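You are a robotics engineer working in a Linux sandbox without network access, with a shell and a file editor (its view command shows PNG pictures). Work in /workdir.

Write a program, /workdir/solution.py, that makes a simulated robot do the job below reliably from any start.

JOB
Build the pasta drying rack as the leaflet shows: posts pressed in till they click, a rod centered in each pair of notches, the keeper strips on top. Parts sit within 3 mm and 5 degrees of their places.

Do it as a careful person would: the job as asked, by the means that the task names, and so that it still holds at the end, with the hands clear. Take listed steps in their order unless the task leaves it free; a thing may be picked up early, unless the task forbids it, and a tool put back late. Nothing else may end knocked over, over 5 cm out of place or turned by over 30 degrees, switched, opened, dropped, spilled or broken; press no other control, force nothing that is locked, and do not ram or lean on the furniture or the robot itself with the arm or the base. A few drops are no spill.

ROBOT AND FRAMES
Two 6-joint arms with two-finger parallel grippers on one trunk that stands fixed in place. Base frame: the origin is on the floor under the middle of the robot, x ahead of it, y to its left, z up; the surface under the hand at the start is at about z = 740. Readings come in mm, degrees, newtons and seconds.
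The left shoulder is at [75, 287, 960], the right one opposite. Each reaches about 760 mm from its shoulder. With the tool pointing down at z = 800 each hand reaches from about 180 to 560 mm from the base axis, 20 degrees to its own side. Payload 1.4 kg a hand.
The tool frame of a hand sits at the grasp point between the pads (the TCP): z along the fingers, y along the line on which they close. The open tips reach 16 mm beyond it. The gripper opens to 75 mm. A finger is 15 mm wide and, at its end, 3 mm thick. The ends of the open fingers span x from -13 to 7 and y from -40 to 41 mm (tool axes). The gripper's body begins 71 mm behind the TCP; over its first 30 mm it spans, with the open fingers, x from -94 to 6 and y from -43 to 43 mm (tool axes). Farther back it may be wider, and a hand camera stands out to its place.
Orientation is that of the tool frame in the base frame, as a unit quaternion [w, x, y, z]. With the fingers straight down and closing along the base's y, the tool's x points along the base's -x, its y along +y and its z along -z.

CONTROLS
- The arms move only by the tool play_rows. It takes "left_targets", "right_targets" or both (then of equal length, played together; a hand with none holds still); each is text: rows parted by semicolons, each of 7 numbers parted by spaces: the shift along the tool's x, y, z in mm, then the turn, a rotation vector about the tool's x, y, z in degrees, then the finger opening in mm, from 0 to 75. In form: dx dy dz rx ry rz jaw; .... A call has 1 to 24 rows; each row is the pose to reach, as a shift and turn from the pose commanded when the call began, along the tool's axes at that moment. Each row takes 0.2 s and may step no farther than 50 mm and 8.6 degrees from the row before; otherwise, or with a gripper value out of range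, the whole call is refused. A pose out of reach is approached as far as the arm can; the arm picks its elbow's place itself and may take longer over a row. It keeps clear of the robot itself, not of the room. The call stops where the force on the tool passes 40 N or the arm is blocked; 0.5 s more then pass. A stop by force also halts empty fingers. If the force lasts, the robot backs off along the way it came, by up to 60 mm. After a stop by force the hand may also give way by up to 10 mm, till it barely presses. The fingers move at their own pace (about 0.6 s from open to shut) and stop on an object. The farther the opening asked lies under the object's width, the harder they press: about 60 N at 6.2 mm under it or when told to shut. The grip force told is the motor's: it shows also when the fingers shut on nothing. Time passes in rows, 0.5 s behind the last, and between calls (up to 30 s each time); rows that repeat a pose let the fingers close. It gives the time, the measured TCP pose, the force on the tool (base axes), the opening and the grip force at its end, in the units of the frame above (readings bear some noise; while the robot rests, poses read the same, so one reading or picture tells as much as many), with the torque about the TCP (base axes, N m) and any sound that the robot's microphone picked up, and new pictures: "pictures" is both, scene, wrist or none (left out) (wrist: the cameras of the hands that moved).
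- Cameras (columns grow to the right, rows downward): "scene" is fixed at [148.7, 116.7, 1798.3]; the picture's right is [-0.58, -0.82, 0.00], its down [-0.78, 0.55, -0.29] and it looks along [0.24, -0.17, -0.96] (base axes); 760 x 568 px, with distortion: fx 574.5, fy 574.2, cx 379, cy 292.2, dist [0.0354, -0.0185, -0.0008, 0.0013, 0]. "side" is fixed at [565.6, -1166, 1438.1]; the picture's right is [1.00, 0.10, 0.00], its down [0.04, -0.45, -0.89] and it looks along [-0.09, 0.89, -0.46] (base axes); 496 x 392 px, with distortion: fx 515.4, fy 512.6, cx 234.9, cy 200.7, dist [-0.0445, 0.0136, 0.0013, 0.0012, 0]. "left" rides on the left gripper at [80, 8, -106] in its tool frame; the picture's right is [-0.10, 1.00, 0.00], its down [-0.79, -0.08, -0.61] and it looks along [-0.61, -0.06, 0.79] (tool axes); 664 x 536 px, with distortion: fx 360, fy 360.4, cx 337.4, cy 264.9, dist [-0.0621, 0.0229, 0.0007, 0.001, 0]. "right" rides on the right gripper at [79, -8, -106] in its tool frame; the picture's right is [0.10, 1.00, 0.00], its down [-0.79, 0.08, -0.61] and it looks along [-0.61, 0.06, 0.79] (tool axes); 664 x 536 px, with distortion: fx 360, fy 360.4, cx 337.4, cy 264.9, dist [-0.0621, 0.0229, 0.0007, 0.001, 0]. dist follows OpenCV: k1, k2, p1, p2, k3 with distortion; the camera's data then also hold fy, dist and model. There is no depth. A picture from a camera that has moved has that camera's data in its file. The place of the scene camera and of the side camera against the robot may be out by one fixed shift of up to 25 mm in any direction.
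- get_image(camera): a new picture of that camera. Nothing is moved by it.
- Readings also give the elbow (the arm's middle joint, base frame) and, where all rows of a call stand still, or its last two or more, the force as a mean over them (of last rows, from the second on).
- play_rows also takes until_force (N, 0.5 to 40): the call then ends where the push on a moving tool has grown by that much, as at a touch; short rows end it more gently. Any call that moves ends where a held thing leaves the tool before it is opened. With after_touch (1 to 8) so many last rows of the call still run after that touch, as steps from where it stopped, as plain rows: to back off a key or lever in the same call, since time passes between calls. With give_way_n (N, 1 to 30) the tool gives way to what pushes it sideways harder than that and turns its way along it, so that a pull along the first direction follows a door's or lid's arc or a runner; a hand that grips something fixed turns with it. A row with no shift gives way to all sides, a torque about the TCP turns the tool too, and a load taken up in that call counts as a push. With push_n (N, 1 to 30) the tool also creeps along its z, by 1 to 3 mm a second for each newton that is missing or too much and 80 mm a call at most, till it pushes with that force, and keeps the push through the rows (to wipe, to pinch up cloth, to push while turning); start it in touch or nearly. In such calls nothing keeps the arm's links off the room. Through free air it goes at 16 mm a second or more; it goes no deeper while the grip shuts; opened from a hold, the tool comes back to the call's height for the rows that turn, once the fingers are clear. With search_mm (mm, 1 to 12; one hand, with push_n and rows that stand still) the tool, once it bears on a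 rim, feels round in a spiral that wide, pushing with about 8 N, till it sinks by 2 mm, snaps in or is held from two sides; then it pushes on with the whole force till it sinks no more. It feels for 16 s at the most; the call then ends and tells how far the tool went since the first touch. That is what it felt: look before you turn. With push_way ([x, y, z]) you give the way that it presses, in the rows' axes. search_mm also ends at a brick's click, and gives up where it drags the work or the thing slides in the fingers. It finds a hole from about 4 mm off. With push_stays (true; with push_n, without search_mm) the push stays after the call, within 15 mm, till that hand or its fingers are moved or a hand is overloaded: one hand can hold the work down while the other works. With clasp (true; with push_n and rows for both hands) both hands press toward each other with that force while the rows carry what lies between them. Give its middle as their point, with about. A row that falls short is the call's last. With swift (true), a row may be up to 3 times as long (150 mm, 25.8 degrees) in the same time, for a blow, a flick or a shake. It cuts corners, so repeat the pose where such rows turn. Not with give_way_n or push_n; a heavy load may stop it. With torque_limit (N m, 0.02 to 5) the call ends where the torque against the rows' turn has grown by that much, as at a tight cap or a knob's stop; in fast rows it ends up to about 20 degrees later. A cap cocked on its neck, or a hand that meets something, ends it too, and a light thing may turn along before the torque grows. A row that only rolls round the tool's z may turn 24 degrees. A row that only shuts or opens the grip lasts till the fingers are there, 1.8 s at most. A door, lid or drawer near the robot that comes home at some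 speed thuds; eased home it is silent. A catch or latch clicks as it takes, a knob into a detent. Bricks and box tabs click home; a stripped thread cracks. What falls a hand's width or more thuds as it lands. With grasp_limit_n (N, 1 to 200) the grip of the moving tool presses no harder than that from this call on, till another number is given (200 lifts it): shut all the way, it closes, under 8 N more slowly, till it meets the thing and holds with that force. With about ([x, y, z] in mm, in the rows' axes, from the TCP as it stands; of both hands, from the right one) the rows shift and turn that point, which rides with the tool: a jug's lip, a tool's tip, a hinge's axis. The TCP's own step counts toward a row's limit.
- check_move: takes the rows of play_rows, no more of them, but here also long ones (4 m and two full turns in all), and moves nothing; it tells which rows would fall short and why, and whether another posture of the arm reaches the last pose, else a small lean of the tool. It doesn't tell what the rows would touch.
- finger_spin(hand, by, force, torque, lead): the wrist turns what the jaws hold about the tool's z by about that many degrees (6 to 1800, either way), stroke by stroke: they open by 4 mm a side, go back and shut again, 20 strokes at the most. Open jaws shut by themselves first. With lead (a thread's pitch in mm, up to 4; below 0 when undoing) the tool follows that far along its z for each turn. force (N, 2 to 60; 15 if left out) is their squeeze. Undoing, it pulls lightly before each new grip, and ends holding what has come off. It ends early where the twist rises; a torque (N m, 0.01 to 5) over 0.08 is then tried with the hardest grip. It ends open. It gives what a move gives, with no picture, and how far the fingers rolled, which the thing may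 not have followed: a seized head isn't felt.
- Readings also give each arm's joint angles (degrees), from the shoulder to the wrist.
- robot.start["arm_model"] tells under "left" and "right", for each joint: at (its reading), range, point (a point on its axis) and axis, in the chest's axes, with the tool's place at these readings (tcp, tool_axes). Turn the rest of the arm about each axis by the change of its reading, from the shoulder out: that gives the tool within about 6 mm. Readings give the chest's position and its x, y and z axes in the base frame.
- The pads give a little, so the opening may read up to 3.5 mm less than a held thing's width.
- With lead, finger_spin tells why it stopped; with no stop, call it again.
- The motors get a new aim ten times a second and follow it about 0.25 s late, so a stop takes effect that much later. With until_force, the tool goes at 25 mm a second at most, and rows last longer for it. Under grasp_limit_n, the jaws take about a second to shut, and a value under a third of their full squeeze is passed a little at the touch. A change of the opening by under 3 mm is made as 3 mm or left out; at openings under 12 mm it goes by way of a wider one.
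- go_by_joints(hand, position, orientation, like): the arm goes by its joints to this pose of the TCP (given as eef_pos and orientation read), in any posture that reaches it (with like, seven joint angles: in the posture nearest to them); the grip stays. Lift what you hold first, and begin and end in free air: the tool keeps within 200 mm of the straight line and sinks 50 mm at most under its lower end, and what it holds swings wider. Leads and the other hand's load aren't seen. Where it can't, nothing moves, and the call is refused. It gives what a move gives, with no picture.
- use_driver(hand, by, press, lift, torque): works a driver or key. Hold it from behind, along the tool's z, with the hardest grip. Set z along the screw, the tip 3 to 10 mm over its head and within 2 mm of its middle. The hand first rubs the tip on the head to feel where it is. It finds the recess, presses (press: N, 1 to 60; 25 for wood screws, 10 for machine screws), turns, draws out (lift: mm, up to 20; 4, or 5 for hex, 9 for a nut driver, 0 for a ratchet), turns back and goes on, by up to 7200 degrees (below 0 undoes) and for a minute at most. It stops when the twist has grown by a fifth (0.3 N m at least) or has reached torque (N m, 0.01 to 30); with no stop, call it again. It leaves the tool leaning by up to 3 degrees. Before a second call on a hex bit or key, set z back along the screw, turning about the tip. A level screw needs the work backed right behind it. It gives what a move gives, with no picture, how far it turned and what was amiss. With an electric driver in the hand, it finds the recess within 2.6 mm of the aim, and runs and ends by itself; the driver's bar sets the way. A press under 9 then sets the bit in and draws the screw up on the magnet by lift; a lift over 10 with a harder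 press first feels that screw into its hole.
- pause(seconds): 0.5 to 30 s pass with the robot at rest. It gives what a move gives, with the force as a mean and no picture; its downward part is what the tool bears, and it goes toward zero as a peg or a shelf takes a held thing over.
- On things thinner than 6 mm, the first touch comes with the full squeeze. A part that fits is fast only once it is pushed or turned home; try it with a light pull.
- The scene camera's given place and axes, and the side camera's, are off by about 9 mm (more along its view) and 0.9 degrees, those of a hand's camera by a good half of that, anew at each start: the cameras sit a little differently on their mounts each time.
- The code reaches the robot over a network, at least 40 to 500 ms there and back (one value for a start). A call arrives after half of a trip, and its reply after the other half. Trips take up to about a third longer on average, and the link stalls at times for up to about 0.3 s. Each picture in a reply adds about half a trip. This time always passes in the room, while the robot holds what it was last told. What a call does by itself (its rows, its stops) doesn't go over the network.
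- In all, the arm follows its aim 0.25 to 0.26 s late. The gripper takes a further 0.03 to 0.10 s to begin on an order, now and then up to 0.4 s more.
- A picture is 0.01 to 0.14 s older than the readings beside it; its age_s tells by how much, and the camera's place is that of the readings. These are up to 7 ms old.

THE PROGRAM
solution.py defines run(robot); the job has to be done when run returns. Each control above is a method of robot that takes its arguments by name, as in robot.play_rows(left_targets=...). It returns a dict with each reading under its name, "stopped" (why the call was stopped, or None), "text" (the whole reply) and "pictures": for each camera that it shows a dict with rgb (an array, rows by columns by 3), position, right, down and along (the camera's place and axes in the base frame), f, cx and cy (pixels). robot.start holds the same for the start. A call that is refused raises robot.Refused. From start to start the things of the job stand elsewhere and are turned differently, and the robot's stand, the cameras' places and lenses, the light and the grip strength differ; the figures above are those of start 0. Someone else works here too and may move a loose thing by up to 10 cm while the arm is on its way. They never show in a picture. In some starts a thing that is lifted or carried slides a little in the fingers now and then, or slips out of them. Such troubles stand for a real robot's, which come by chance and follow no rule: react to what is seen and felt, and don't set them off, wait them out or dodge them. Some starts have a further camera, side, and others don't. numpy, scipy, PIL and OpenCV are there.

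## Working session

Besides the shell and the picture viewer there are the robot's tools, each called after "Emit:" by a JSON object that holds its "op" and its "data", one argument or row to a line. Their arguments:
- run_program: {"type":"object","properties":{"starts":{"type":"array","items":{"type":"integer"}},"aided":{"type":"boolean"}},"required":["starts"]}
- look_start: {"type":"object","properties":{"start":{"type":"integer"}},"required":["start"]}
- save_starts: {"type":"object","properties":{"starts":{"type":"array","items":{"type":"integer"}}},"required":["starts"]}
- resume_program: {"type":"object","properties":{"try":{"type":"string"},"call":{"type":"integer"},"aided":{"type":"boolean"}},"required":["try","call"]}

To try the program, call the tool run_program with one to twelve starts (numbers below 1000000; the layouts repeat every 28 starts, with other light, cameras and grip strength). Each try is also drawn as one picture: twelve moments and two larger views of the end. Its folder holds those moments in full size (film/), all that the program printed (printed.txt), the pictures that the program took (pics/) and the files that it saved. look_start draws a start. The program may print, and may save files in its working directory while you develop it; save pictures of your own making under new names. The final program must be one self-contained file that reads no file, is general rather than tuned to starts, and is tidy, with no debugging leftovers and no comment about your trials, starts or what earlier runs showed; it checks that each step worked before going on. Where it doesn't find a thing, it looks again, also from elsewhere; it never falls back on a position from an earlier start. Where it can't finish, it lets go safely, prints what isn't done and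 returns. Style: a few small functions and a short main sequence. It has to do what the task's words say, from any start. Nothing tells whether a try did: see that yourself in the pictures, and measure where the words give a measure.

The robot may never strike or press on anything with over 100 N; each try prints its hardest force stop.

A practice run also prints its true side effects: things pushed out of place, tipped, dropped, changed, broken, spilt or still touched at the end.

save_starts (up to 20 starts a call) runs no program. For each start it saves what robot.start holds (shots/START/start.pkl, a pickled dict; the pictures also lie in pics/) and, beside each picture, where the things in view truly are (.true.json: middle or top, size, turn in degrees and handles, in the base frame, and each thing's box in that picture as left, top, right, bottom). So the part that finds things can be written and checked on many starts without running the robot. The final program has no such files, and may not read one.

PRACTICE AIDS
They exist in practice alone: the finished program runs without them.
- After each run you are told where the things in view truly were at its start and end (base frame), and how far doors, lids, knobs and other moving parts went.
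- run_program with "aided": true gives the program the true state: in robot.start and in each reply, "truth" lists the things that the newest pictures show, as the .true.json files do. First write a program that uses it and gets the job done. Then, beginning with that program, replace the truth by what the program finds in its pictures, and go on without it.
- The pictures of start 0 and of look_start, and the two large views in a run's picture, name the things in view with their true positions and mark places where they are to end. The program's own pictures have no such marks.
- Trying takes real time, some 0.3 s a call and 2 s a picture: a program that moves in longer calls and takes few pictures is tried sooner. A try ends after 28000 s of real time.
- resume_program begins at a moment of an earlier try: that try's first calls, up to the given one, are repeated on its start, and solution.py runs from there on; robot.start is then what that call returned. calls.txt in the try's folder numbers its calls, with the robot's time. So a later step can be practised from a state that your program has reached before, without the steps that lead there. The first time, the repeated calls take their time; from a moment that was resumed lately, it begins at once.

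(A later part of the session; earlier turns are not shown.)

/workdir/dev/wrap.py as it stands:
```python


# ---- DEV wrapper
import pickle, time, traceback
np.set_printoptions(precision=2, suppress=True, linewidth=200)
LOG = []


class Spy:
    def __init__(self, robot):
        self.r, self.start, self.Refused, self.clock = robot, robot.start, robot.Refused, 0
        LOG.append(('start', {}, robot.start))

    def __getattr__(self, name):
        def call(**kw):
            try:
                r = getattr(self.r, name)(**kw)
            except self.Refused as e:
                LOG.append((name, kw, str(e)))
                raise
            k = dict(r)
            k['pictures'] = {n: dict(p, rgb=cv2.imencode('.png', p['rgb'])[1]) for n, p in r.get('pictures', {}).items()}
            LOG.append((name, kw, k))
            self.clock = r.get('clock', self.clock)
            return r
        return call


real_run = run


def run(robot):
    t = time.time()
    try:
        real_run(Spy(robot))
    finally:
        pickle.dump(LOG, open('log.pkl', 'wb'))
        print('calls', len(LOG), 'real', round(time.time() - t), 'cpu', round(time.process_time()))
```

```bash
    costs = [strain(postures[0]).max(0) + leaning(part.kind, part.pose() @ turns), strain(postures[1]).max(0) + leaning(part.kind, goals)]
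    if arm.held is part:
        postures[0][:], costs[0][:] = arm.joints, 0
    checked, solids = set(), world.solids([part])
    for _ in range(1500):
        total = tool_costs + costs[0].min(1) + costs[1].min(1)
        h = total.argmin()
        if np.isinf(total[h]):
            break
        choice = [(end, h, costs[end][h].argmin()) for end in (0, 1)]
        for end, _, k in [c for c in choice[arm.held is part:] if c not in checked]:
            checked.add((end, h, k))
            room = world.clearance(arm, postures[end][:, h, k], solids, WIDTH[part.kind] + PLAY[part.kind], False, NO_BALLS)
            if (room < [1.5, 3, 6, 6]).any():
                costs[end][h, k] = np.inf
                break
        else:
            return Plan(total[h], arm, part, tools[h], turns[choice[0][2]], goals[choice[1][2]],
                        np.concatenate([postures[end][:, h, k] for end, _, k in choice]))


def best_plan(world, parts, goals, hover):
    """The best way to bring one of the parts to one of the goals, or None."""
    plans = []
    for part, arm in itertools.product(parts, world.arms.values()):
        if arm.held is part:
            plans.append(plan_move(world, arm, part, goals, hover, inv(part.local)[None], np.zeros(1), np.eye(4)[None]))
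        elif world.other(arm).held is not part:
            plans.append(plan_move(world, arm, part, goals, hover, *holds(part, STATIONS[part.kind]), spins(part.kind)))
    return min(filter(None, plans), key=lambda plan: plan.cost, default=None)
EOF
cat > src/h_skills.py <<'EOF'


# ---------------------------------------------------------------- looking

def viewpoints(arm, target, distances):
    """Random postures in which the hand's camera has the target in the middle above the fingers."""
    n = 4000
    heading, down, roll = RANDOM.uniform((-180, 15, -180), (180, 90, 180), (n, 3)).T
    tools = np.tile(np.eye(4), (n, 1, 1))
    sight = Rotation.from_euler('ZYZ', np.c_[heading, 90 + down, roll], degrees=True)
    tools[:, :3, :3] = (sight * Rotation.from_euler('y', 16, degrees=True)).as_matrix()
    eyes = target - sight.apply(Z) * RANDOM.uniform(*distances, (n, 1))
    tools[:, :3, 3] = eyes - tools[:, :3, :3] @ arm.camera.local[:3, 3]
    postures = arm.posture(tools)
    return postures[leeway(postures) > 10]


def watch(world, arm, points, others=(), distances=(180, 450), anew=0):
    """Bring the arm to where its camera sees the points, well clear of these postures of the other arm.

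    With anew, the posture differs by at least that much from the present one.
    """
    other, solids, parts = world.other(arm), world.solids(), [part for part in world.parts if part.known]
    busy = other.all_balls(others) if len(others) else other.all_balls()
    postures = np.r_[[arm.joints], viewpoints(arm, points.mean(0), distances)]
    cameras = arm.shoulder.local @ link_poses(postures)[6] @ arm.camera.local
    local = apply(inv(cameras), points)
    right, down = np.moveaxis(local[..., :2] / np.maximum(local[..., 2:], 1), -1, 0)
    framed = (np.abs(right) < .82) & (down > -.68) & (down < np.maximum(-.17, np.abs(right) - .55))
    way = norm((postures - arm.joints) * STRIDE, axis=1)
    costs = norm(local, axis=2).mean(1) / 100 + way / 150 + .7 * (way > 0) + strain(postures) / 3 + 20 * (way < anew)
    best, least = None, np.inf
    for k in np.argsort(costs + 12 * (1 - framed.mean(1)))[:300]:
        if costs[k] + 12 * (1 - framed[k].mean()) < least and world.clearance(arm, postures[k], solids, 75, partner=busy)[0] > 30:
            seen = framed[k] & in_sight(points, cameras[k, :3, 3], busy, parts)
            if costs[k] + 12 * (1 - seen.mean()) < least:
                best, least = k, costs[k] + 12 * (1 - seen.mean())
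    print('  watch', arm.name, best, round(least, 1))  # DEV
    if best != 0:
        goal = arm.rest if best is None else postures[best]
        if world.clearance(arm, goal)[0] < 10:
            world.travel(other, other.rest)
        arm.opening = 75
        world.travel(arm, goal)


def confirm(world, part, cameras, doubt, about=np.zeros(3)):
    """Whether pictures show the part where it is thought to be, if need be after allowing for this doubt."""
    views = [world.view(name) for name in cameras]
    parts = [known for known in world.parts if known.known]
    for _ in range(2):
        counts = [view.fit(parts)[parts.index(part)] for view in views]
        due, seen = sum(counts)
        print('  confirm', part.kind, cameras, np.round(counts).astype(int).tolist())  # DEV
        if seen >= .6 * due:
            return True
        part.blur(doubt, about)
    return False


def rest(world):
    for arm in sorted(world.arms.values(), key=lambda arm: -arm.pose()[2, 3]):
        if np.abs(arm.joints - arm.rest).max() > 5:
            world.travel(arm, arm.rest)


def scan(world, camera):
    """Look for all that is missing in one picture."""
    view = world.view(camera)
    if any(part.known for part in world.parts):
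        view.fit([part for part in world.parts if part.known])
    for kind in ('base', 'holder', 'post', 'rail', 'strip', 'rod'):
        all(part.known or find(view, part) for part in world.of_kind(kind))
    return view


def search(world, near):
    """Look for all that is missing, from above and then from close by, beginning near this place."""
    rest(world)
    scan(world, 'scene')
    spots = itertools.product(*[np.linspace(low + 70, high - 150, n) for low, high, n in zip(*world.table, (3, 6))])
    for spot in sorted(spots, key=lambda spot: norm(spot - near[:2]))[:12]:
        if all(part.known for part in world.parts):
            break
        arm = world.arms['left' if spot[1] > 0 else 'right']
        watch(world, arm, np.r_[spot, TABLE + 30] + 130 * np.array([Y, -Y, X / 3, -X / 3]), distances=(300, 450), anew=20)
        scan(world, arm.name)


def survey(world):
    """Move the arms aside, find everything, and learn the arms' errors from views of it."""
    world.fixtures['unseen'] = np.eye(4), (170, -1500, 0), (1500, 1500, TABLE + 265)
    for arm in world.arms.values():
        world.anchor(arm)
        world.follow({arm: [arm.joints - [0, 12, 0, 0, 0, 0]]})
    rest(world)
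    overview = scan(world, 'scene')
    find_fixtures(overview)
    if all(part.known for part in [world.base, *world.of_kind('post')]):
        del world.fixtures['unseen']
    middle = world.base.pose()[:3, 3] if world.base.known else np.r_[world.table.mean(0), TABLE]
    for arm in world.arms.values():
        for x, y in ((-60, 60), (-60, 130), (-150, 0), (0, 280), (-60, 200)):
            watch(world, arm, middle[None] + (x, y * arm.side, 35), distances=(230, 380), anew=70)
            world.look(arm.name) if all(part.known for part in world.parts) else scan(world, arm.name)
        world.travel(arm, arm.rest)
    find_fixtures(overview)
    if not all(part.known for part in world.parts):
        search(world, middle - 300 * X)
    world.fixtures.pop('unseen', None)
    if cradle(world)[0]:
        world.fixtures['cradle'] = cradle(world)[1], (-88, -165, -CRADLE), (88, 165, -13)
    if world.base.pose()[1, 0] < 0:
        world.base.put(world.base.pose() @ turned(0, 0, 180), [1, 1, .2, .1, .1, .3])


# ---------------------------------------------------------------- picking and placing

RAIL_LEVEL = DECK + BARREL
SEATS = {'post': [shifted(x, y, DECK) @ UP for y in (GAUGE, -GAUGE) for x in (SPAN, -SPAN)],
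         'rail': [shifted(0, y, RAIL_LEVEL + 11) for y in (-GAUGE, GAUGE)],
         'rod': [pose((PITCH * k, 0, RAIL_LEVEL + 16), 90 * Z) for k in range(-4, 5)],
         'strip': [shifted(0, y, RAIL_LEVEL + 28) for y in (-GAUGE, GAUGE)]}
ENTRY = {'post': TENON, 'rail': PIN, 'rod': 12, 'strip': PIN - 22}      # how far above its seat a part begins to go in
SIGHTS = {'post': [(2, 0, 0), (30, 0, 0), (90, 0, 0)], 'rail': [(-SPAN, 0, 40), (SPAN, 0, 40), (0, 0, 40)],
          'rod': [(-110, 0, 8), (110, 0, 8)], 'strip': [(-SPAN, 0, 22), (SPAN, 0, 22), (0, 0, 22)]}
SLIDE = np.array([6, .3, 4, .3, 3, .3])                                 # how a part may move between the pads


def holding(arm, part):
    return -4.5 < arm.width - WIDTH[part.kind] < 2


def tool_for(arm, goal):
    """The pose of the tool that brings what it holds to the goal."""
    return goal @ inv(arm.held.local)


def grasp(world, plan):
    arm, part = plan.arm, plan.part

    def tool(back):
        return part.pose() @ plan.spin @ plan.hold @ shifted(0, 0, -back)

    arm.opening = WIDTH[part.kind] + PLAY[part.kind]
    world.travel(arm, arm.posture(tool(BACK_OFF)))
    if not confirm(world, part, (arm.name, 'scene'), [5, 5, 5, 2, 2, 2]):
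        part.known = False
        raise Trouble(f'a {part.kind} is not where it was')
    for back in (28, 18, 0):
        world.aim(arm, tool(back))
    if norm(offset(tool(0), arm.pose())[:3]) > 2:
        world.aim(arm, tool(0))
    print('  grasp miss', offset(tool(0), arm.pose()))  # DEV
    world.jaws(arm, 0)
    print('  shut', offset(tool(0), arm.pose()), arm.width)  # DEV
    if not holding(arm, part):
        part.known = bool(part.seat is not None)
        let_go(world, arm, part)
        raise Trouble(f'missed a {part.kind}')


def pick(world, plan):
    arm, part = plan.arm, plan.part
    grasp(world, plan)
    meant = arm.pose() @ inv(plan.hold)
    miss = offset(meant, part.pose() @ plan.spin)
    part.put(meant @ pose(miss[:3] * [1, 0, 1], miss[3:] * Y), [1, .3, .7, 0, 0, 0], arm)
    part.blur([0, 0, 0, .3, .5, .3], inv(part.local)[:3, 3])
    arm.held, part.seat = part, None
    world.glide(arm, shifted(0, 0, LIFT) @ arm.pose(), 70)


def let_go(world, arm, part):
    arm.held, arm.bias = None, np.zeros(6)
    world.jaws(arm, WIDTH[part.kind] + PLAY[part.kind])
    world.glide(arm, arm.pose() @ shifted(0, 0, -BACK_OFF), 70)


def inspect(world, arm, share=0):
    """See how the part lies in the hand."""
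    part = arm.held
    grip = inv(part.local)[:3, 3]
    part.blur(np.maximum(share * SLIDE, [2, 0, 0, 0, 0, 0]), grip)
    if not holding(arm, part):
        raise Trouble(f'a {part.kind} has slipped out')
    return confirm(world, part, (world.other(arm).name, arm.name, 'scene'), SLIDE, grip)


def insert(world, arm, goal):
    """Lower the part into its seat; the goal is given in the base's axes."""
    part, entry = arm.held, ENTRY[arm.held.kind]

    def above(height, aside=(0, 0)):
        return tool_for(arm, shifted(*aside, height) @ world.base.pose() @ goal)

    def miss():
        return (part.pose() - world.base.pose() @ goal)[:3, 3]

    world.travel(arm, arm.posture(above(entry + 25)))
    for attempt in range(10):
        inspect(world, arm, .3 * (attempt % 3 == 2))
        aside = RANDOM.normal(0, .2 * attempt, 2) * (part.kind != 'rod')
        for height in (15, 9, 4):
            world.aim(arm, above(entry + height, aside))
        print('  over', miss(), offset(world.base.pose() @ goal, part.pose())[3:], part.local[:3, 3])  # DEV
        world.glide(arm, above(-1.5, aside), 25)
        print('  down', miss(), offset(world.base.pose() @ goal, part.pose())[3:], arm.force)  # DEV
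        if miss()[2] < 6 and (part.kind == 'post' or inspect(world, arm) and misfit(part, world.base.pose() @ goal) < 4):
            return
        world.glide(arm, shifted(0, 0, entry + 20 - miss()[2]) @ arm.pose())
    raise Trouble(f'a {part.kind} does not go in')


def press(world, arm, goal):
    """Press the post in, harder and harder, till it clicks."""
    posture, force = arm.posture(tool_for(arm, world.base.pose() @ goal)), 0

    def push(*forces):
        world.follow({arm: [posture] * len(forces)}, {arm: (np.outer(forces, -Z), arm.held.local[:3, 3])})

    while force < 32 and not clicked(world):
        force += 6.5
        push(force - 3, force, force)
        print('  press', force, arm.force, clicked(world), (arm.held.pose() - world.base.pose() @ goal)[:3, 3])  # DEV
    push(force / 2, 0, 0)
    if not clicked(world):
        world.glide(arm, shifted(0, 0, LIFT) @ arm.pose())
        raise Trouble('a post does not click')


def clicked(world):
    return 'snap' in world.heard or 'click' in world.heard


def misfit(part, T):
    """How far the part's ends are from where they would be in this pose."""
    ends = np.outer([part.shape.solids[:, 0].min(), part.shape.solids[:, 3].max()], X)
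    return norm(apply(part.pose(), ends) - apply(T, ends), axis=1).max()


def install(world, plan, seat, firmly=True):
    """Carry the part to its seat, with the other hand looking on, and see that it sits."""
    arm, part, eye = plan.arm, plan.part, world.other(plan.arm)
    goal = inv(world.base.pose()) @ plan.goal
    watch(world, eye, apply(world.base.pose() @ seat, SIGHTS[part.kind]), plan.postures)
    if not arm.held:
        pick(world, plan)
    world.heard = ''
    insert(world, arm, goal)
    if part.kind == 'post' and firmly:
        press(world, arm, goal)
    rod = part.kind == 'rod'
    along = offset(world.base.pose() @ goal, part.pose())[0] * rod
    part.put(world.base.pose() @ goal @ shifted(along, 0, 0), [.4 + 2 * rod, .3, .3, .1, .2, .2], world.base)
    let_go(world, arm, part)
    part.known = confirm(world, part, (eye.name, arm.name, 'scene'), [5, 5, 5, 0, 3, 3])
    miss = offset(world.base.pose() @ goal, part.pose())
    print('  sits', miss)  # DEV
    if not part.known or norm(miss[:3]) > 1.8 or norm(miss[3:]) > 2:
        raise Trouble(f'a {part.kind} does not sit right')
    part.seat = seat if firmly else None


def lay_down(world, plan):
    arm, part = plan.arm, plan.part
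    if world.clearance(arm, plan.postures, [], cargo=False).min() < 25:
        world.travel(world.other(arm), world.other(arm).rest)
    if not arm.held:
        pick(world, plan)
    world.travel(arm, arm.posture(tool_for(arm, shifted(0, 0, 30) @ plan.goal)))
    inspect(world, arm)
    world.aim(arm, tool_for(arm, shifted(0, 0, 12) @ plan.goal))
    world.glide(arm, tool_for(arm, shifted(0, 0, -2) @ plan.goal), 30)
    miss = offset(plan.goal, part.pose())
    part.put(plan.goal @ pose(miss[:3] * [1, 1, 0], miss[3:] * Z), [1.5, 1.5, .5, .3, .2, .5])
    let_go(world, arm, part)
    part.known = confirm(world, part, (arm.name, 'scene'), [5, 5, 2, 1, 1, 3])
EOF
cat > src/i_building.py <<'EOF'


# ---------------------------------------------------------------- making room and building

def loose(world, *kinds):
    return [part for part in world.parts if part.kind in kinds and part.known and part.seat is None]


def empty_seats(world, kind):
    return [seat for seat in SEATS[kind] if not any(part.seat is seat for part in world.parts)]


def resting_places(world, part, reserved=()):
    """Poses where a part may lie for a while: on the free table, or for a rail across the rods."""
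    balls, solids = part.shape.balls(), world.solids([part, 'table']) + BODY + list(reserved)
    n = 3000
    places = np.tile(np.eye(4), (n, 1, 1))
    places[:, :3, :3] = Rotation.from_euler('z', RANDOM.uniform(0, 180, (n, 1)), degrees=True).as_matrix()
    places[:, :2, 3] = RANDOM.uniform(world.table[0], (600, world.table[1, 1]), (n, 2))
    places[:, 2, 3] = TABLE + part.shape.solids[:, 5].max()
    middles = apply(places, balls[:, :3])
    on_table = ((middles[..., :2] > world.table[0] + 25) & (middles[..., :2] < world.table[1] - 25)).all((1, 2))
    places = list(places[on_table][gaps(middles[on_table], solids).min(1) > 38][:25])
    rods, T = cradle(world)
    if part.kind == 'rail' and len(rods) == 9:
        across = [T @ pose((x, 0, 17), 90 * Z) for x in (-70, -35, 0, 35, 70)]
        others = world.solids([part, 'table', *rods, 'cradle'])
        places = [T for T in across if gaps(apply(T, balls[:, :3]), others).min() > 35] + places[:5]
    return places


def set_aside(world, part, onward, reserved=()):
    """Move a part to a place from which it can be taken on to one of the onward poses."""
    if part.kind == 'post':
        places = {k: world.base.pose() @ seat for k, seat in enumerate(empty_seats(world, 'post'))}
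    else:
        places = dict(enumerate(resting_places(world, part, reserved)))
    hover = ENTRY['post'] + 25 if part.kind == 'post' else 30
    while places:
        plan = best_plan(world, [part], alike(part.kind, list(places.values())), hover)
        if plan is None:
            break
        k = min(places, key=lambda k: norm(places[k][:3, 3] - plan.goal[:3, 3]))
        double = copy.copy(part)
        double.local, double.parent, part.known = places.pop(k), None, False
        fits = not len(onward) or best_plan(world, [double], onward, ENTRY[part.kind] + 25)
        part.known = True
        if fits:
            print('aside', part.kind, plan.arm.name, round(plan.cost, 1), plan.goal[:3, 3], round(fits.cost, 1) if len(onward) else '')  # DEV
            install(world, plan, empty_seats(world, 'post')[k], False) if part.kind == 'post' else lay_down(world, plan)
            return True
    return False


def fill(world, kind, seat):
    """Put a part into this seat; where no one grasp can do that, by way of a stop in between."""
    T = world.base.pose() @ seat
    goals, parts = alike(kind, T), loose(world, kind)
    first = [part for part in parts if any(arm.held is part for arm in world.arms.values())]
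    first = first or [part for part in parts if part.parent is world.base or norm(part.pose()[:3, 3] - T[:3, 3]) < 60]
    parts = first[:1] or sorted(parts, key=lambda part: part.pose()[0, 3])[:4]
    plan = best_plan(world, parts, goals, ENTRY[kind] + 25)
    if plan is None and any(set_aside(world, part, goals) for part in parts):
        plan = best_plan(world, loose(world, kind), goals, ENTRY[kind] + 25)
    if plan is None:
        raise Trouble(f'no way to bring a {kind} to its place')
    print('fill', kind, seat[:2, 3], plan.arm.name, round(plan.cost, 1), plan.hold[:3, 3], plan.hold[:3, 2], 't', world.robot.clock)  # DEV
    install(world, plan, seat)


def berth(world):
    """The place for the base that the hands reach well and that it can slide to, and the bars in the way."""
    now, bars_ = world.base.pose(), loose(world, 'rail', 'strip')
    corners = np.array([(180, 85, 15), (-180, 85, 15), (-180, -85, 15), (180, -85, 15)])
    outline = np.concatenate([np.linspace(a, b, 20) for a, b in zip(corners, np.roll(corners, 1, 0))])
    goals = np.array([now] + [shifted(x - now[0, 3], y, 0) @ now @ turned(0, 0, turn) for x, y, turn in
                              itertools.product(range(350, int(now[0, 3]), 15), range(-60, 61, 10), range(-15, 16, 5))])
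    swept = np.array([apply(between(now, goal, 8), outline) for goal in goals])
    fixed = world.solids([world.base, *world.of_kind('post'), *bars_, 'table', 'leaflet']) + BODY
    room = {bar: gaps(swept, [solid for solid in world.solids() if np.allclose(solid[0], bar.pose())]).min(2) for bar in bars_}
    costs = (np.maximum(0, apply(goals, [(0, -GAUGE, 0)])[:, 0, 0] - 425) / 5 + np.abs(goals[:, 0, 0]) * 8
             + np.abs(goals[:, 1, 3] - now[1, 3]) / 40 + 2 * (np.arange(len(goals)) > 0)
             + np.maximum(0, world.table[0, 0] + 10 - swept[:, -1, :, 0].min(1)) + 40 * np.exp(-gaps(swept, fixed).min((1, 2)) / 4))
    for bar, gap in room.items():
        if bar.kind == 'strip':
            costs += 8 * (gap.min(1) < 8) + 4 * np.exp(-gap[:, -1] / 25)
    k = costs.argmin()
    print('berth', now[:2, 3], goals[k, :2, 3], turn_of(now)[2], turn_of(goals[k])[2], costs[k], costs[0], world.table.ravel())  # DEV
    return (goals[k], [bar for bar in bars_ if room[bar][k].min() < (8 if bar.kind == 'strip' else 50)]) if k else (None, [])


def pull(world, goal):
    """Slide the base to the goal, with a hand low on each of its two posts."""
    back, plans = inv(world.base.pose()), []
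    posts = sorted((post for post in world.of_kind('post') if post.seat is not None), key=lambda post: -post.pose()[1, 3])
    for arm, post in zip(world.arms.values(), posts):
        tools, costs = holds(post, (50, 70, 90, 110))
        plans.append(plan_move(world, arm, post, (goal @ back @ post.pose())[None], 0, (spins('post')[:, None] @ tools).reshape(-1, 4, 4),
                               np.tile(costs, len(spins('post'))), np.eye(4)[None]))
    if not all(plans):
        raise Trouble('no way to take hold of the base')
    print('pull', [(round(p.cost, 1), p.hold[:3, 3].round(), p.hold[:3, 2].round(2)) for p in plans])  # DEV
    rest(world)
    for plan in plans:
        grasp(world, plan)
    way = between(world.base.pose(), goal, int(norm(offset(world.base.pose(), goal)[:3]) / 8) + 2) @ inv(world.base.pose())
    try:
        world.follow({arm: arm.posture(way @ arm.pose()) for arm in world.arms.values()})
    finally:
        world.follow({arm: [arm.joints] for arm in world.arms.values()})
        world.base.put(goal, [10, 10, .2, .1, .1, 3])
        for plan in plans:
            let_go(world, plan.arm, plan.part)
    world.base.known = confirm(world, world.base, ('scene', 'left', 'right'), [20, 20, 0, 0, 0, 5])
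    print('pulled', offset(goal, world.base.pose()))  # DEV


def bring_base_near(world):
    """The top of the rack is within reach only if the base stands near."""
    goal, in_the_way = berth(world)
    if goal is not None:
        reserved = [(T, (-180, -85, 0), (180, 85, 30), False) for T in between(world.base.pose(), goal, 3)]
        for bar in sorted(in_the_way, key=lambda bar: bar.kind):
            if not set_aside(world, bar, alike(bar.kind, goal @ SEATS[bar.kind]), reserved):
                raise Trouble(f'no place to set a {bar.kind} aside')
        pull(world, goal)


def recover(world):
    """After a step that failed: find out what the hands hold and where everything is."""
    near = world.base.pose()[:3, 3]
    for arm in world.arms.values():
        if arm.held and not holding(arm, arm.held):
            part, near, arm.held = arm.held, arm.pose()[:3, 3], None
            part.put(part.pose(), 0)
            part.known = False
    if not all(part.known for part in world.parts):
        search(world, near)


def persist(world, step, *arguments):
    for attempt in range(5):
        try:
            if attempt or not all(part.known for part in world.parts):
                recover(world)
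            return step(world, *arguments)
        except Trouble as trouble:
            print('trouble:', trouble)
            last = trouble
    raise last
EOF
cat > src/z_main.py <<'EOF'


def run(robot):
    world = World(robot)
    survey(world)
    for seat in SEATS['post'][:2]:
        persist(world, fill, 'post', seat)
    persist(world, bring_base_near)
    for kind in SEATS:
        for seat in empty_seats(world, kind):
            persist(world, fill, kind, seat)
    rest(world)
EOF
cd dev; python - <<'EOF'
from ed import *
sub('src/a_geometry.py','import itertools\n','import copy\nimport itertools\nfrom collections import namedtuple\n')
sub('src/f_motion.py','def clearance(self, arm, postures, skip=(), opening','def clearance(self, arm, postures, solids=None, opening')
sub('src/f_motion.py','gaps(middles, self.solids([*skip, arm.held]) + BODY)','gaps(middles, (self.solids([arm.held]) if solids is None else solids) + BODY)')
sub('src/f_motion.py','''        ends = np.array([arm.joints, goal])
        at_ends = self.clearance(arm, ends) - 2''','''        ends, solids = np.array([arm.joints, goal]), self.solids([arm.held])
        at_ends = self.clearance(arm, ends, solids) - 2''')
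sub('src/f_motion.py','self.clearance(arm, way[k::4])','self.clearance(arm, way[k::4], solids)')
sub('src/f_motion.py',"        self.fixtures = {","        self.table = None       # its front right and back left corners\n        self.fixtures = {")
EOF
cat > dry.py <<'EOF'
"""dry run of the whole plan on a kinematic robot with true poses; pictures only for the fixtures"""
from fake import *
import replay,sys,time,os,subprocess
def dry(n,verbose):
    m=replay.module('/tmp/dry_sol.py');f=Fake(n);T=f.start['truth'];log=[]
    def pr(*a,**k):
        s=' '.join(map(str,a));log.append(s)
        if verbose and not s.startswith('  ') or verbose>1: print(s,flush=True)
    m.print=pr;m.holding=lambda a,p:True;m.confirm=lambda *a,**k:True;m.clicked=lambda w:True
    m.Arm.yielding=lambda *a:np.zeros(6);m.World.look=lambda *a:None
    init=m.Arm.__init__
    def i2(s,*a): init(s,*a);s.friction=np.full(6,1e-3)
    m.Arm.__init__=i2
    def scan(w,c):
        v=m.View(w,'scene',f.start['pictures']['scene'])
        if not w.base.known:
            todo={k:w.of_kind(k) for k in('base','rail','strip','rod')};P=[]
            for t in T:
                k=t['name'].split()[-1];c=t['centre']
                if k=='post': P.append(np.array(c))
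                if k in todo:
                    p=todo[k].pop();p.known=True;p.put(pose((c[0],c[1],dict(base=740,rail=751,strip=746,rod=758)[k]),(0,0,t['yaw'])),0)
            P.sort(key=lambda c:c[0]);d=P[1]-P[0];c=P[0]+1.5*d
            w.holder.put(pose((c[0],c[1],740),(0,0,np.degrees(np.arctan2(d[1],d[0])))),0);w.holder.known=True
            for p,x in zip(w.of_kind('post'),(-105,-35,35,105)): p.put(w.holder.pose()@shifted(x,0,24)@UP,0,w.holder);p.known=True
            # line the scene camera up with the truth
            v.fit([p for p in w.parts if p.known],.2)
        return v
    m.scan=scan;t0=time.time();res='ok'
    try: m.real_run(m.Spy(f))
    except m.Trouble as e: res='FAIL '+str(e)
    costs=[l.split(']')[1].split()[:2] for l in log if l.startswith('fill')]
    print(n,res,'cpu %.0f sim %.0f'%(time.time()-t0,f.clock),' '.join(a[0]+c for a,c in costs),'|',sum(l.startswith('aside') for l in log),'aside',[l for l in log if l.startswith('trouble')][:3],flush=True)
if __name__=='__main__':
    v=sum(a=='-v' for a in sys.argv)
    for n in [int(a) for a in sys.argv[1:] if a!='-v']: dry(n,v)
EOF
cat > mk.sh <<'EOF'
#!/bin/bash
# mk.sh exp.py : experiment build;  mk.sh : dev build of the full program;  mk.sh dry : only /tmp/dry_sol.py
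cd /workdir/dev
cat ../src/[a-z]_*.py wrap.py > /tmp/dry_sol.py
if [ "$1" = dry ]; then exit; elif [ -n "$1" ]; then cat ../src/[a-y]_*.py aid.py $1 wrap.py > ../solution.py; else cp /tmp/dry_sol.py ../solution.py; fi
python -m py_compile ../solution.py && wc -l ../solution.py
EOF
export OMP_NUM_THREADS=1 OPENBLAS_NUM_THREADS=1; ./mk.sh dry; python dry.py 8 -v
```

```text
fill post [160.  62.] right 3.3 [175.   0.   0.] [-0.5   0.   -0.87] t 59.80000000000001
fill post [-160.   62.] right 0.9 [175.   0.   0.] [-0.91  0.   -0.42] t 95.00000000000004
berth [457.  60.] [350.  60.] 80.00000012309042 90.00000012309042 2.7370417070479958 21.111931253541613 [ 191. -538.  884.  656.]
aside rail left 0.3 [389.87 314.83 775.  ] 2.2
aside rail left 0.3 [382.56 384.44 775.  ] 2.1
pull [(np.float64(4.0), array([50.,  0.,  0.]), array([-0.57,  0.  , -0.82])), (np.float64(3.5), array([50.,  0.,  0.]), array([-0.57,  0.77, -0.28]))]
pulled [0. 0. 0. 0. 0. 0.]
fill post [160. -62.] right 3.0 [175.   0.   0.] [-0.57  0.   -0.82] t 247.60000000000005
fill post [-160.  -62.] right 0.9 [175.   0.   0.] [-0.91  0.   -0.42] t 294.99999999999994
fill rail [  0. -62.] left 3.8 [8.28 0.   9.2 ] [ 0.64  0.   -0.77] t 335.79999999999984
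fill rail [ 0. 62.] left 2.2 [10.42  0.    9.66] [ 0.5   0.   -0.87] t 370.39999999999975
fill rod [-128.    0.] left 1.6 [2.39 0.   6.58] [-0.34  0.   -0.94] t 406.5999999999997
fill rod [-96.   0.] left 1.5 [1.81 0.   6.76] [-0.26  0.   -0.97] t 447.1999999999996
fill rod [-64.   0.] left 1.4 [1.81 0.   6.76] [-0.26  0.   -0.97] t 483.79999999999956
fill rod [-32.   0.] left 1.4 [1.81 0.   6.76] [-0.26  0.   -0.97] t 519.1999999999996
fill rod [0. 0.] left 1.4 [1.81 0.   6.76] [-0.26  0.   -0.97] t 559.3999999999995
fill rod [32.  0.] left 1.6 [2.39 0.   6.58] [-0.34  0.   -0.94] t 591.9999999999995
fill rod [64.  0.] left 1.7 [-10.19   0.     6.76] [-0.26  0.   -0.97] t 622.1999999999996
fill rod [96.  0.] left 1.9 [-9.61  0.    6.58] [-0.34  0.   -0.94] t 655.9999999999995
fill rod [128.   0.] left 2.3 [-21.61   0.     6.58] [-0.34  0.   -0.94] t 687.1999999999996
fill strip [  0. -62.] right 4.3 [-36.91   0.    14.2 ] [ 0.64  0.   -0.77] t 720.9999999999997
fill strip [ 0. 62.] right 2.0 [-10.15   0.    14.5 ] [ 0.57  0.   -0.82] t 761.3999999999997
8 ok cpu 41 sim 799 r3.3 r0.9 r3.0 r0.9 l3.8 l2.2 l1.6 l1.5 l1.4 l1.4 l1.4 l1.6 l1.7 l1.9 l2.3 r4.3 r2.0 | 2 aside []
```

```bash
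cd /workdir/dev; ./mk.sh; export OMP_NUM_THREADS=1 OPENBLAS_NUM_THREADS=1; nohup python dry.py $(seq 0 27) > /tmp/dry.txt 2>&1 &
```

```text
1534 ../solution.py
```

Emit:
{"op": "run_program", "data": {
  "starts": [8],
  "aided": true
}}

```text
start 8: the program crashed; ended at 331 s after 164 calls; force stops 0; side effects: none; picture: runs/011_start8/film.png
truly, at the start (base frame, mm): pasta rack base middle [457.0, 60.0, 753.0], turned 80.0 degrees; notched rail middle [295.0, 53.0, 751.0], turned -88.0 degrees; keeper strip middle [424.0, -184.0, 746.0], turned 3.0 degrees; notched rail middle [236.0, 57.0, 751.0], turned -88.0 degrees; keeper strip middle [405.0, -237.0, 746.0], turned -1.0 degrees; drying rod middle [244.0, 370.0, 758.0], turned -84.0 degrees; drying rod middle [279.0, 374.0, 758.0], turned -84.0 degrees; drying rod middle [313.0, 377.0, 758.0], turned -84.0 degrees; drying rod middle [348.0, 381.0, 758.0], turned -84.0 degrees; drying rod middle [381.0, 384.0, 758.0], turned -84.0 degrees; drying rod middle [418.0, 388.0, 758.0], turned -84.0 degrees; drying rod middle [453.0, 392.0, 758.0], turned -84.0 degrees; drying rod middle [485.0, 395.0, 758.0], turned -84.0 degrees; drying rod middle [522.0, 399.0, 758.0], turned -84.0 degrees; rack post middle [365.0, -313.0, 872.0], turned -110.0 degrees; rack post middle [431.0, -337.0, 872.0], turned -110.0 degrees
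truly, at the end (base frame, mm): pasta rack base middle [373.0, -234.0, 762.0], turned 27.0 degrees; notched rail middle [287.0, 52.0, 751.0], turned -90.0 degrees; keeper strip middle [401.0, -256.0, 746.0], turned 1.0 degrees; notched rail middle [236.0, 57.0, 751.0], turned -88.0 degrees; keeper strip middle [357.0, -291.0, 746.0], turned -1.0 degrees; drying rod middle [244.0, 370.0, 758.0], turned -84.0 degrees; drying rod middle [279.0, 374.0, 758.0], turned -84.0 degrees; drying rod middle [313.0, 377.0, 758.0], turned -84.0 degrees; drying rod middle [348.0, 381.0, 758.0], turned -84.0 degrees; drying rod middle [381.0, 384.0, 758.0], turned -84.0 degrees; drying rod middle [418.0, 388.0, 758.0], turned -84.0 degrees; drying rod middle [453.0, 392.0, 758.0], turned -84.0 degrees; drying rod middle [485.0, 395.0, 758.0], turned -84.0 degrees; drying rod middle [522.0, 399.0, 758.0], turned -84.0 degrees; rack post middle [339.0, -412.0, 872.0], turned -91.0 degrees; rack post middle [410.0, -411.0, 872.0], turned -90.0 degrees
 1.62 21.21] [ 0.13 -0.18  0.06] [109.1    3.1  139.92]
  down [13.06  8.44  9.16] [ 0.37 -1.98  0.08] [2.9 0.4 0. ]
  confirm post ('left', 'right', 'scene') [[0, 0], [112, 100], [16, 6]]
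  over [12.26  3.03 25.09] [ 0.48 -1.75  0.15] [108.77   3.   140.35]
  down [22.99  7.97 14.27] [ 0.41 -3.75 -0.05] [ 0.7  0.4 -1.9]
  confirm post ('left', 'right', 'scene') [[0, 0], [113, 105], [17, 8]]
  over [ 8.42  7.76 24.94] [ 0.33 -1.75 -0.07] [109.18   2.84 139.99]
  down [19.41 12.51 13.9 ] [ 0.2  -3.91  0.13] [ 3.  0. -2.]
trouble: a post does not go in
aside post right 0.0 [ 482.12 -117.1   766.92] 2.4
  watch left 360 8.1
  confirm post ('left', 'right', 'scene') [[127, 0], [109, 0], [20, 1]]
  confirm post ('left', 'right', 'scene') [[128, 0], [112, 100], [19, 18]]
  over [-11.59   2.69   8.95] [ 0.19  1.83 -0.95] [102.89   2.04 149.93]
  down [-3.92  4.59  5.52] [ 0.65  0.09 -0.6 ] [3.5 3.  2.3]
  confirm post ('left', 'right', 'scene') [[136, 0], [137, 0], [17, 5]]
  confirm post ('left', 'right', 'scene') [[134, 0], [129, 121], [21, 17]]
  sits [0.52 5.45 4.61 0.01 1.47 3.18]
trouble: a post does not sit right
calls 165 real 514 cpu 36
Traceback (most recent call last):
  File "solution.py", line 1531, in run
    real_run(Spy(robot))
    ~~~~~~~~^^^^^^^^^^^^
  File "solution.py", line 1491, in run
    persist(world, fill, 'post', seat)
    ~~~~~~~^^^^^^^^^^^^^^^^^^^^^^^^^^^
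  File "solution.py", line 1484, in persist
    raise last
  File "solution.py", line 1480, in persist
    return step(world, *arguments)
  File "solution.py", line 1397, in fill
    if plan is None and any(set_aside(world, part, goals) for part in parts):
                        ~~~^^^^^^^^^^^^^^^^^^^^^^^^^^^^^^^^^^^^^^^^^^^^^^^^^
  File "solution.py", line 1397, in <genexpr>
    if plan is None and any(set_aside(world, part, goals) for part in parts):
                            ~~~~~~~~~^^^^^^^^^^^^^^^^^^^^
  File "solution.py", line 1384, in set_aside
    install(world, plan, empty_seats(world, 'post')[k], False) if part.kind == 'post' else lay_down(world, plan)
    ~~~~~~~^^^^^^^^^^^^^^^^^^^^^^^^^^^^^^^^^^^^^^^^^^^^^^^^^^^
  File "solution.py", line 1317, in install
    raise Trouble(f'a {part.kind} does not sit right')
<run_path>.Trouble: a post does not sit right
```

```bash
cd /workdir; grep -v "peak\|   fit" runs/011_start8/printed.txt | head -60; cat /tmp/dry.txt
```

```text
  watch left 311 3.9
  watch left 321 3.6
  watch left 224 3.6
  watch left 136 3.5
  watch left 847 3.6
  watch right 649 4.0
  watch right 693 3.6
  watch right 154 3.6
  watch right 175 3.6
  watch right 696 3.5
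fill post [160.  62.] right 3.3 [175.   0.   0.] [-0.5   0.   -0.87] t 94.2
  watch left 187 3.7
  confirm post ('right', 'scene') [[123, 123], [52, 50]]
  grasp miss [ 1.54  0.32 -0.3  -0.12  0.28  0.41]
  shut [ 1.46 -0.1   0.04 -0.12  0.27  0.3 ] 20.5
  confirm post ('left', 'right', 'scene') [[118, 105], [78, 54], [5, 0]]
  over [ 0.24 -0.76 21.41] [-0.   0.   0.1] [148.33  -0.8   89.08]
  down [ 0.27 -0.49  1.94] [-0.31 -0.08 -0.03] [-0.8 -1.9  2.2]
  press 6.5 [-4.3 -4.7  6.5] False [-0.45 -2.01 -0.85]
trouble: a move ended early: stopped in row 3 (right hand): the arm was blocked; the commanded pose is now the measured one
fill post [160.  62.] right 0.2 [173.03  -0.08   0.92] [-0.51  0.   -0.86] t 138.8
  watch left 0 14.1
  confirm post ('left', 'right', 'scene') [[118, 0], [95, 41], [0, 0]]
  confirm post ('left', 'right', 'scene') [[111, 102], [97, 66], [0, 0]]
  over [ -3.34 -34.     2.98] [-2.09  4.84  0.12] [137.4   -0.64 105.78]
  down [ -1.02 -30.32   1.83] [-2.19  3.48  0.32] [ 4.7 -1.8  4.3]
  press 6.5 [ 2.1 -6.3 10.1] False [ -2.53 -31.69  -0.87]
  press 13.0 [-1.6 -9.8 14.9] False [ -4.14 -32.99  -3.67]
trouble: a move ended early: stopped in row 3 (right hand): the arm was blocked; the commanded pose is now the measured one
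fill post [160.  62.] right 1.5 [173.4    0.     1.02] [-0.61  0.   -0.8 ] t 162.4
  watch left 0 2.1
  confirm post ('left', 'right', 'scene') [[132, 7], [85, 47], [0, 0]]
  confirm post ('left', 'right', 'scene') [[122, 106], [94, 77], [0, 0]]
trouble: out of the right arm's reach
aside post right 0.0 [ 482.31 -117.39  766.88] 2.4
  watch left None inf
  confirm post ('left', 'right', 'scene') [[0, 0], [91, 0], [20, 0]]
  confirm post ('left', 'right', 'scene') [[0, 0], [104, 88], [20, 15]]
  over [-7.66  7.59 14.51] [ 0.37  0.85 -1.45] [115.54   0.95 134.32]
  down [3.51 7.48 7.32] [ 0.79 -1.01 -0.3 ] [2.3 3.2 3.9]
  confirm post ('left', 'right', 'scene') [[0, 0], [102, 93], [18, 2]]
  over [-10.74   1.96  17.14] [ 0.42  1.43 -0.79] [114.59   1.32 135.32]
  down [-0.87  6.55  6.45] [ 1.   -0.31  0.2 ] [2.1 1.9 2.1]
  confirm post ('left', 'right', 'scene') [[0, 0], [111, 101], [17, 2]]
  over [-4.51 -1.01 16.86] [ 0.02  0.76 -0.27] [111.26   2.85 137.58]
  down [3.44 2.66 8.32] [ 0.06 -0.69  0.04] [0.7 1.  0.3]
  confirm post ('left', 'right', 'scene') [[0, 0], [114, 102], [17, 2]]
  over [-5.02 -2.45 18.62] [-0.23  0.88  0.06] [110.65   3.31 138.22]
  down [6.78 3.56 7.5 ] [ 0.42 -1.45  0.28] [3.5 2.1 0. ]
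  confirm post ('left', 'right', 'scene') [[0, 0], [114, 105], [16, 9]]
  over [-5.22 -2.48 18.74] [0.13 0.88 0.07] [110.21   3.5  138.58]
  down [5.99 2.91 8.33] [ 0.19 -1.09  0.06] [-0.1  0.1  0.8]
  confirm post ('left', 'right', 'scene') [[0, 0], [116, 106], [16, 8]]
  over [-3.64 -0.9  18.55] [0.25 0.4  0.1 ] [108.88   3.36 139.89]
  down [8.46 2.18 8.63] [ 0.02 -1.63  0.12] [ 1.3  1.1 -0.2]
  confirm post ('left', 'right', 'scene') [[0, 0], [113, 101], [17, 10]]
  over [ 2.51 -1.37 23.21] [ 0.13 -0.43 -0.02] [108.55   3.19 140.34]
  down [17.47  2.91  9.12] [-0.1  -2.81  0.05] [-1.1 -0.9 -1.8]
  confirm post ('left', 'right', 'scene') [[0, 0], [113, 99], [16, 14]]
  over [ 2.44  1.62 21.21] [ 0.13 -0.18  0.06] [109.1    3.1  139.92]
0 ok cpu 37 sim 773 r1.9 r0.8 r2.1 r0.9 l3.5 l1.8 l1.9 l1.7 l1.6 l1.5 l1.4 l1.5 l1.5 l1.8 l2.0 r3.0 r1.8 | 2 aside []
1 FAIL no free way for the left arm cpu 9 sim 13  | 0 aside []
2 ok cpu 22 sim 770 l3.2 r1.1 r4.5 r1.0 l3.9 l2.3 l1.1 l1.1 l1.0 l1.0 l1.0 l1.1 l1.2 l1.4 l1.7 r5.1 r1.8 | 2 aside []
3 ok cpu 23 sim 757 r3.7 r1.2 r3.6 r3.1 l6.5 l2.1 l1.5 l1.4 l1.3 l1.2 l1.2 l1.3 l1.8 l2.0 l3.5 r7.9 r1.8 | 2 aside []
4 ok cpu 23 sim 740 r3.4 r0.9 r3.4 r0.9 l3.6 l2.0 l1.6 l1.5 l1.4 l1.5 l1.6 l1.8 l2.1 l2.6 l6.9 r3.7 r1.8 | 2 aside []
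5 ok cpu 33 sim 752 r1.9 r0.9 r2.3 r1.0 l3.7 l2.1 l1.7 l1.6 l1.4 l1.4 l1.3 l1.4 l1.5 l1.6 l2.0 r3.1 r1.9 | 2 aside []
6 ok cpu 26 sim 775 r3.2 r0.8 r3.6 r1.0 l3.3 l2.0 l1.3 l1.3 l1.2 l1.3 l1.3 l1.3 l1.5 l2.1 l2.5 r4.9 r2.0 | 2 aside []
7 ok cpu 20 sim 765 r3.5 r1.2 r4.2 r1.0 l3.7 l2.3 l1.1 l1.1 l1.1 l1.1 l1.1 l1.1 l1.2 l1.4 l1.8 r5.2 r2.5 | 2 aside []
8 ok cpu 40 sim 799 r3.3 r0.9 r3.0 r0.9 l3.8 l2.2 l1.6 l1.5 l1.4 l1.4 l1.4 l1.6 l1.7 l1.9 l2.3 r4.3 r2.0 | 2 aside []
9 ok cpu 18 sim 756 r3.8 r0.9 r4.1 r1.0 l4.0 r1.9 l1.1 l1.1 l1.1 l1.1 l1.1 l1.1 l1.2 l1.3 l1.7 l5.8 r2.1 | 2 aside []
10 FAIL no free way for the right arm cpu 4 sim 9  | 0 aside []
11 FAIL no way to bring a rod to its place cpu 96 sim 607 l4.1 r1.0 r4.6 r1.2 l4.7 l2.6 l1.1 l1.1 l1.1 l1.3 l1.8 l2.0 l4.7 | 2 aside ['trouble: no way to bring a rod to its place', 'trouble: no way to bring a rod to its place', 'trouble: no way to bring a rod to its place']
12 ok cpu 43 sim 774 r1.7 r0.8 r1.6 r1.5 l3.5 r1.8 l2.3 l1.9 l1.7 l1.6 l1.5 l1.5 l1.5 l1.6 l1.9 r3.7 r2.0 | 2 aside []
13 FAIL no free way for the right arm cpu 5 sim 9  | 0 aside []
14 ok cpu 27 sim 760 l2.6 r1.0 l3.9 r1.4 l5.2 r2.9 l1.1 l1.1 l1.1 l1.1 l1.1 l1.2 l1.3 l1.6 l1.9 l5.8 l4.0 | 2 aside []
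15 ok cpu 35 sim 767 r2.4 r0.8 r2.6 r0.9 l3.7 l2.0 l1.7 l1.4 l1.4 l1.3 l1.3 l1.4 l1.6 l1.6 l2.3 r3.9 r1.9 | 2 aside []
16 FAIL no way to bring a rod to its place cpu 57 sim 647 l2.4 r0.9 l2.6 r1.0 l5.6 r2.7 l1.4 l1.4 l1.4 l1.5 l1.6 l1.8 l2.9 l3.2 | 2 aside ['trouble: no way to bring a rod to its place', 'trouble: no way to bring a rod to its place', 'trouble: no way to bring a rod to its place']
17 FAIL no way to bring a rail to its place cpu 33 sim 258 r1.6 r0.9 r0.9 r2.4 r1.0 r4.7 | 0 aside ['trouble: no free way for the right arm', 'trouble: no way to bring a rail to its place', 'trouble: no way to bring a rail to its place']
18 FAIL no free way for the right arm cpu 66 sim 114 r4.8 r0.5 r0.5 r0.5 r0.5 | 0 aside ['trouble: no free way for the right arm', 'trouble: no free way for the right arm', 'trouble: no free way for the right arm']
```

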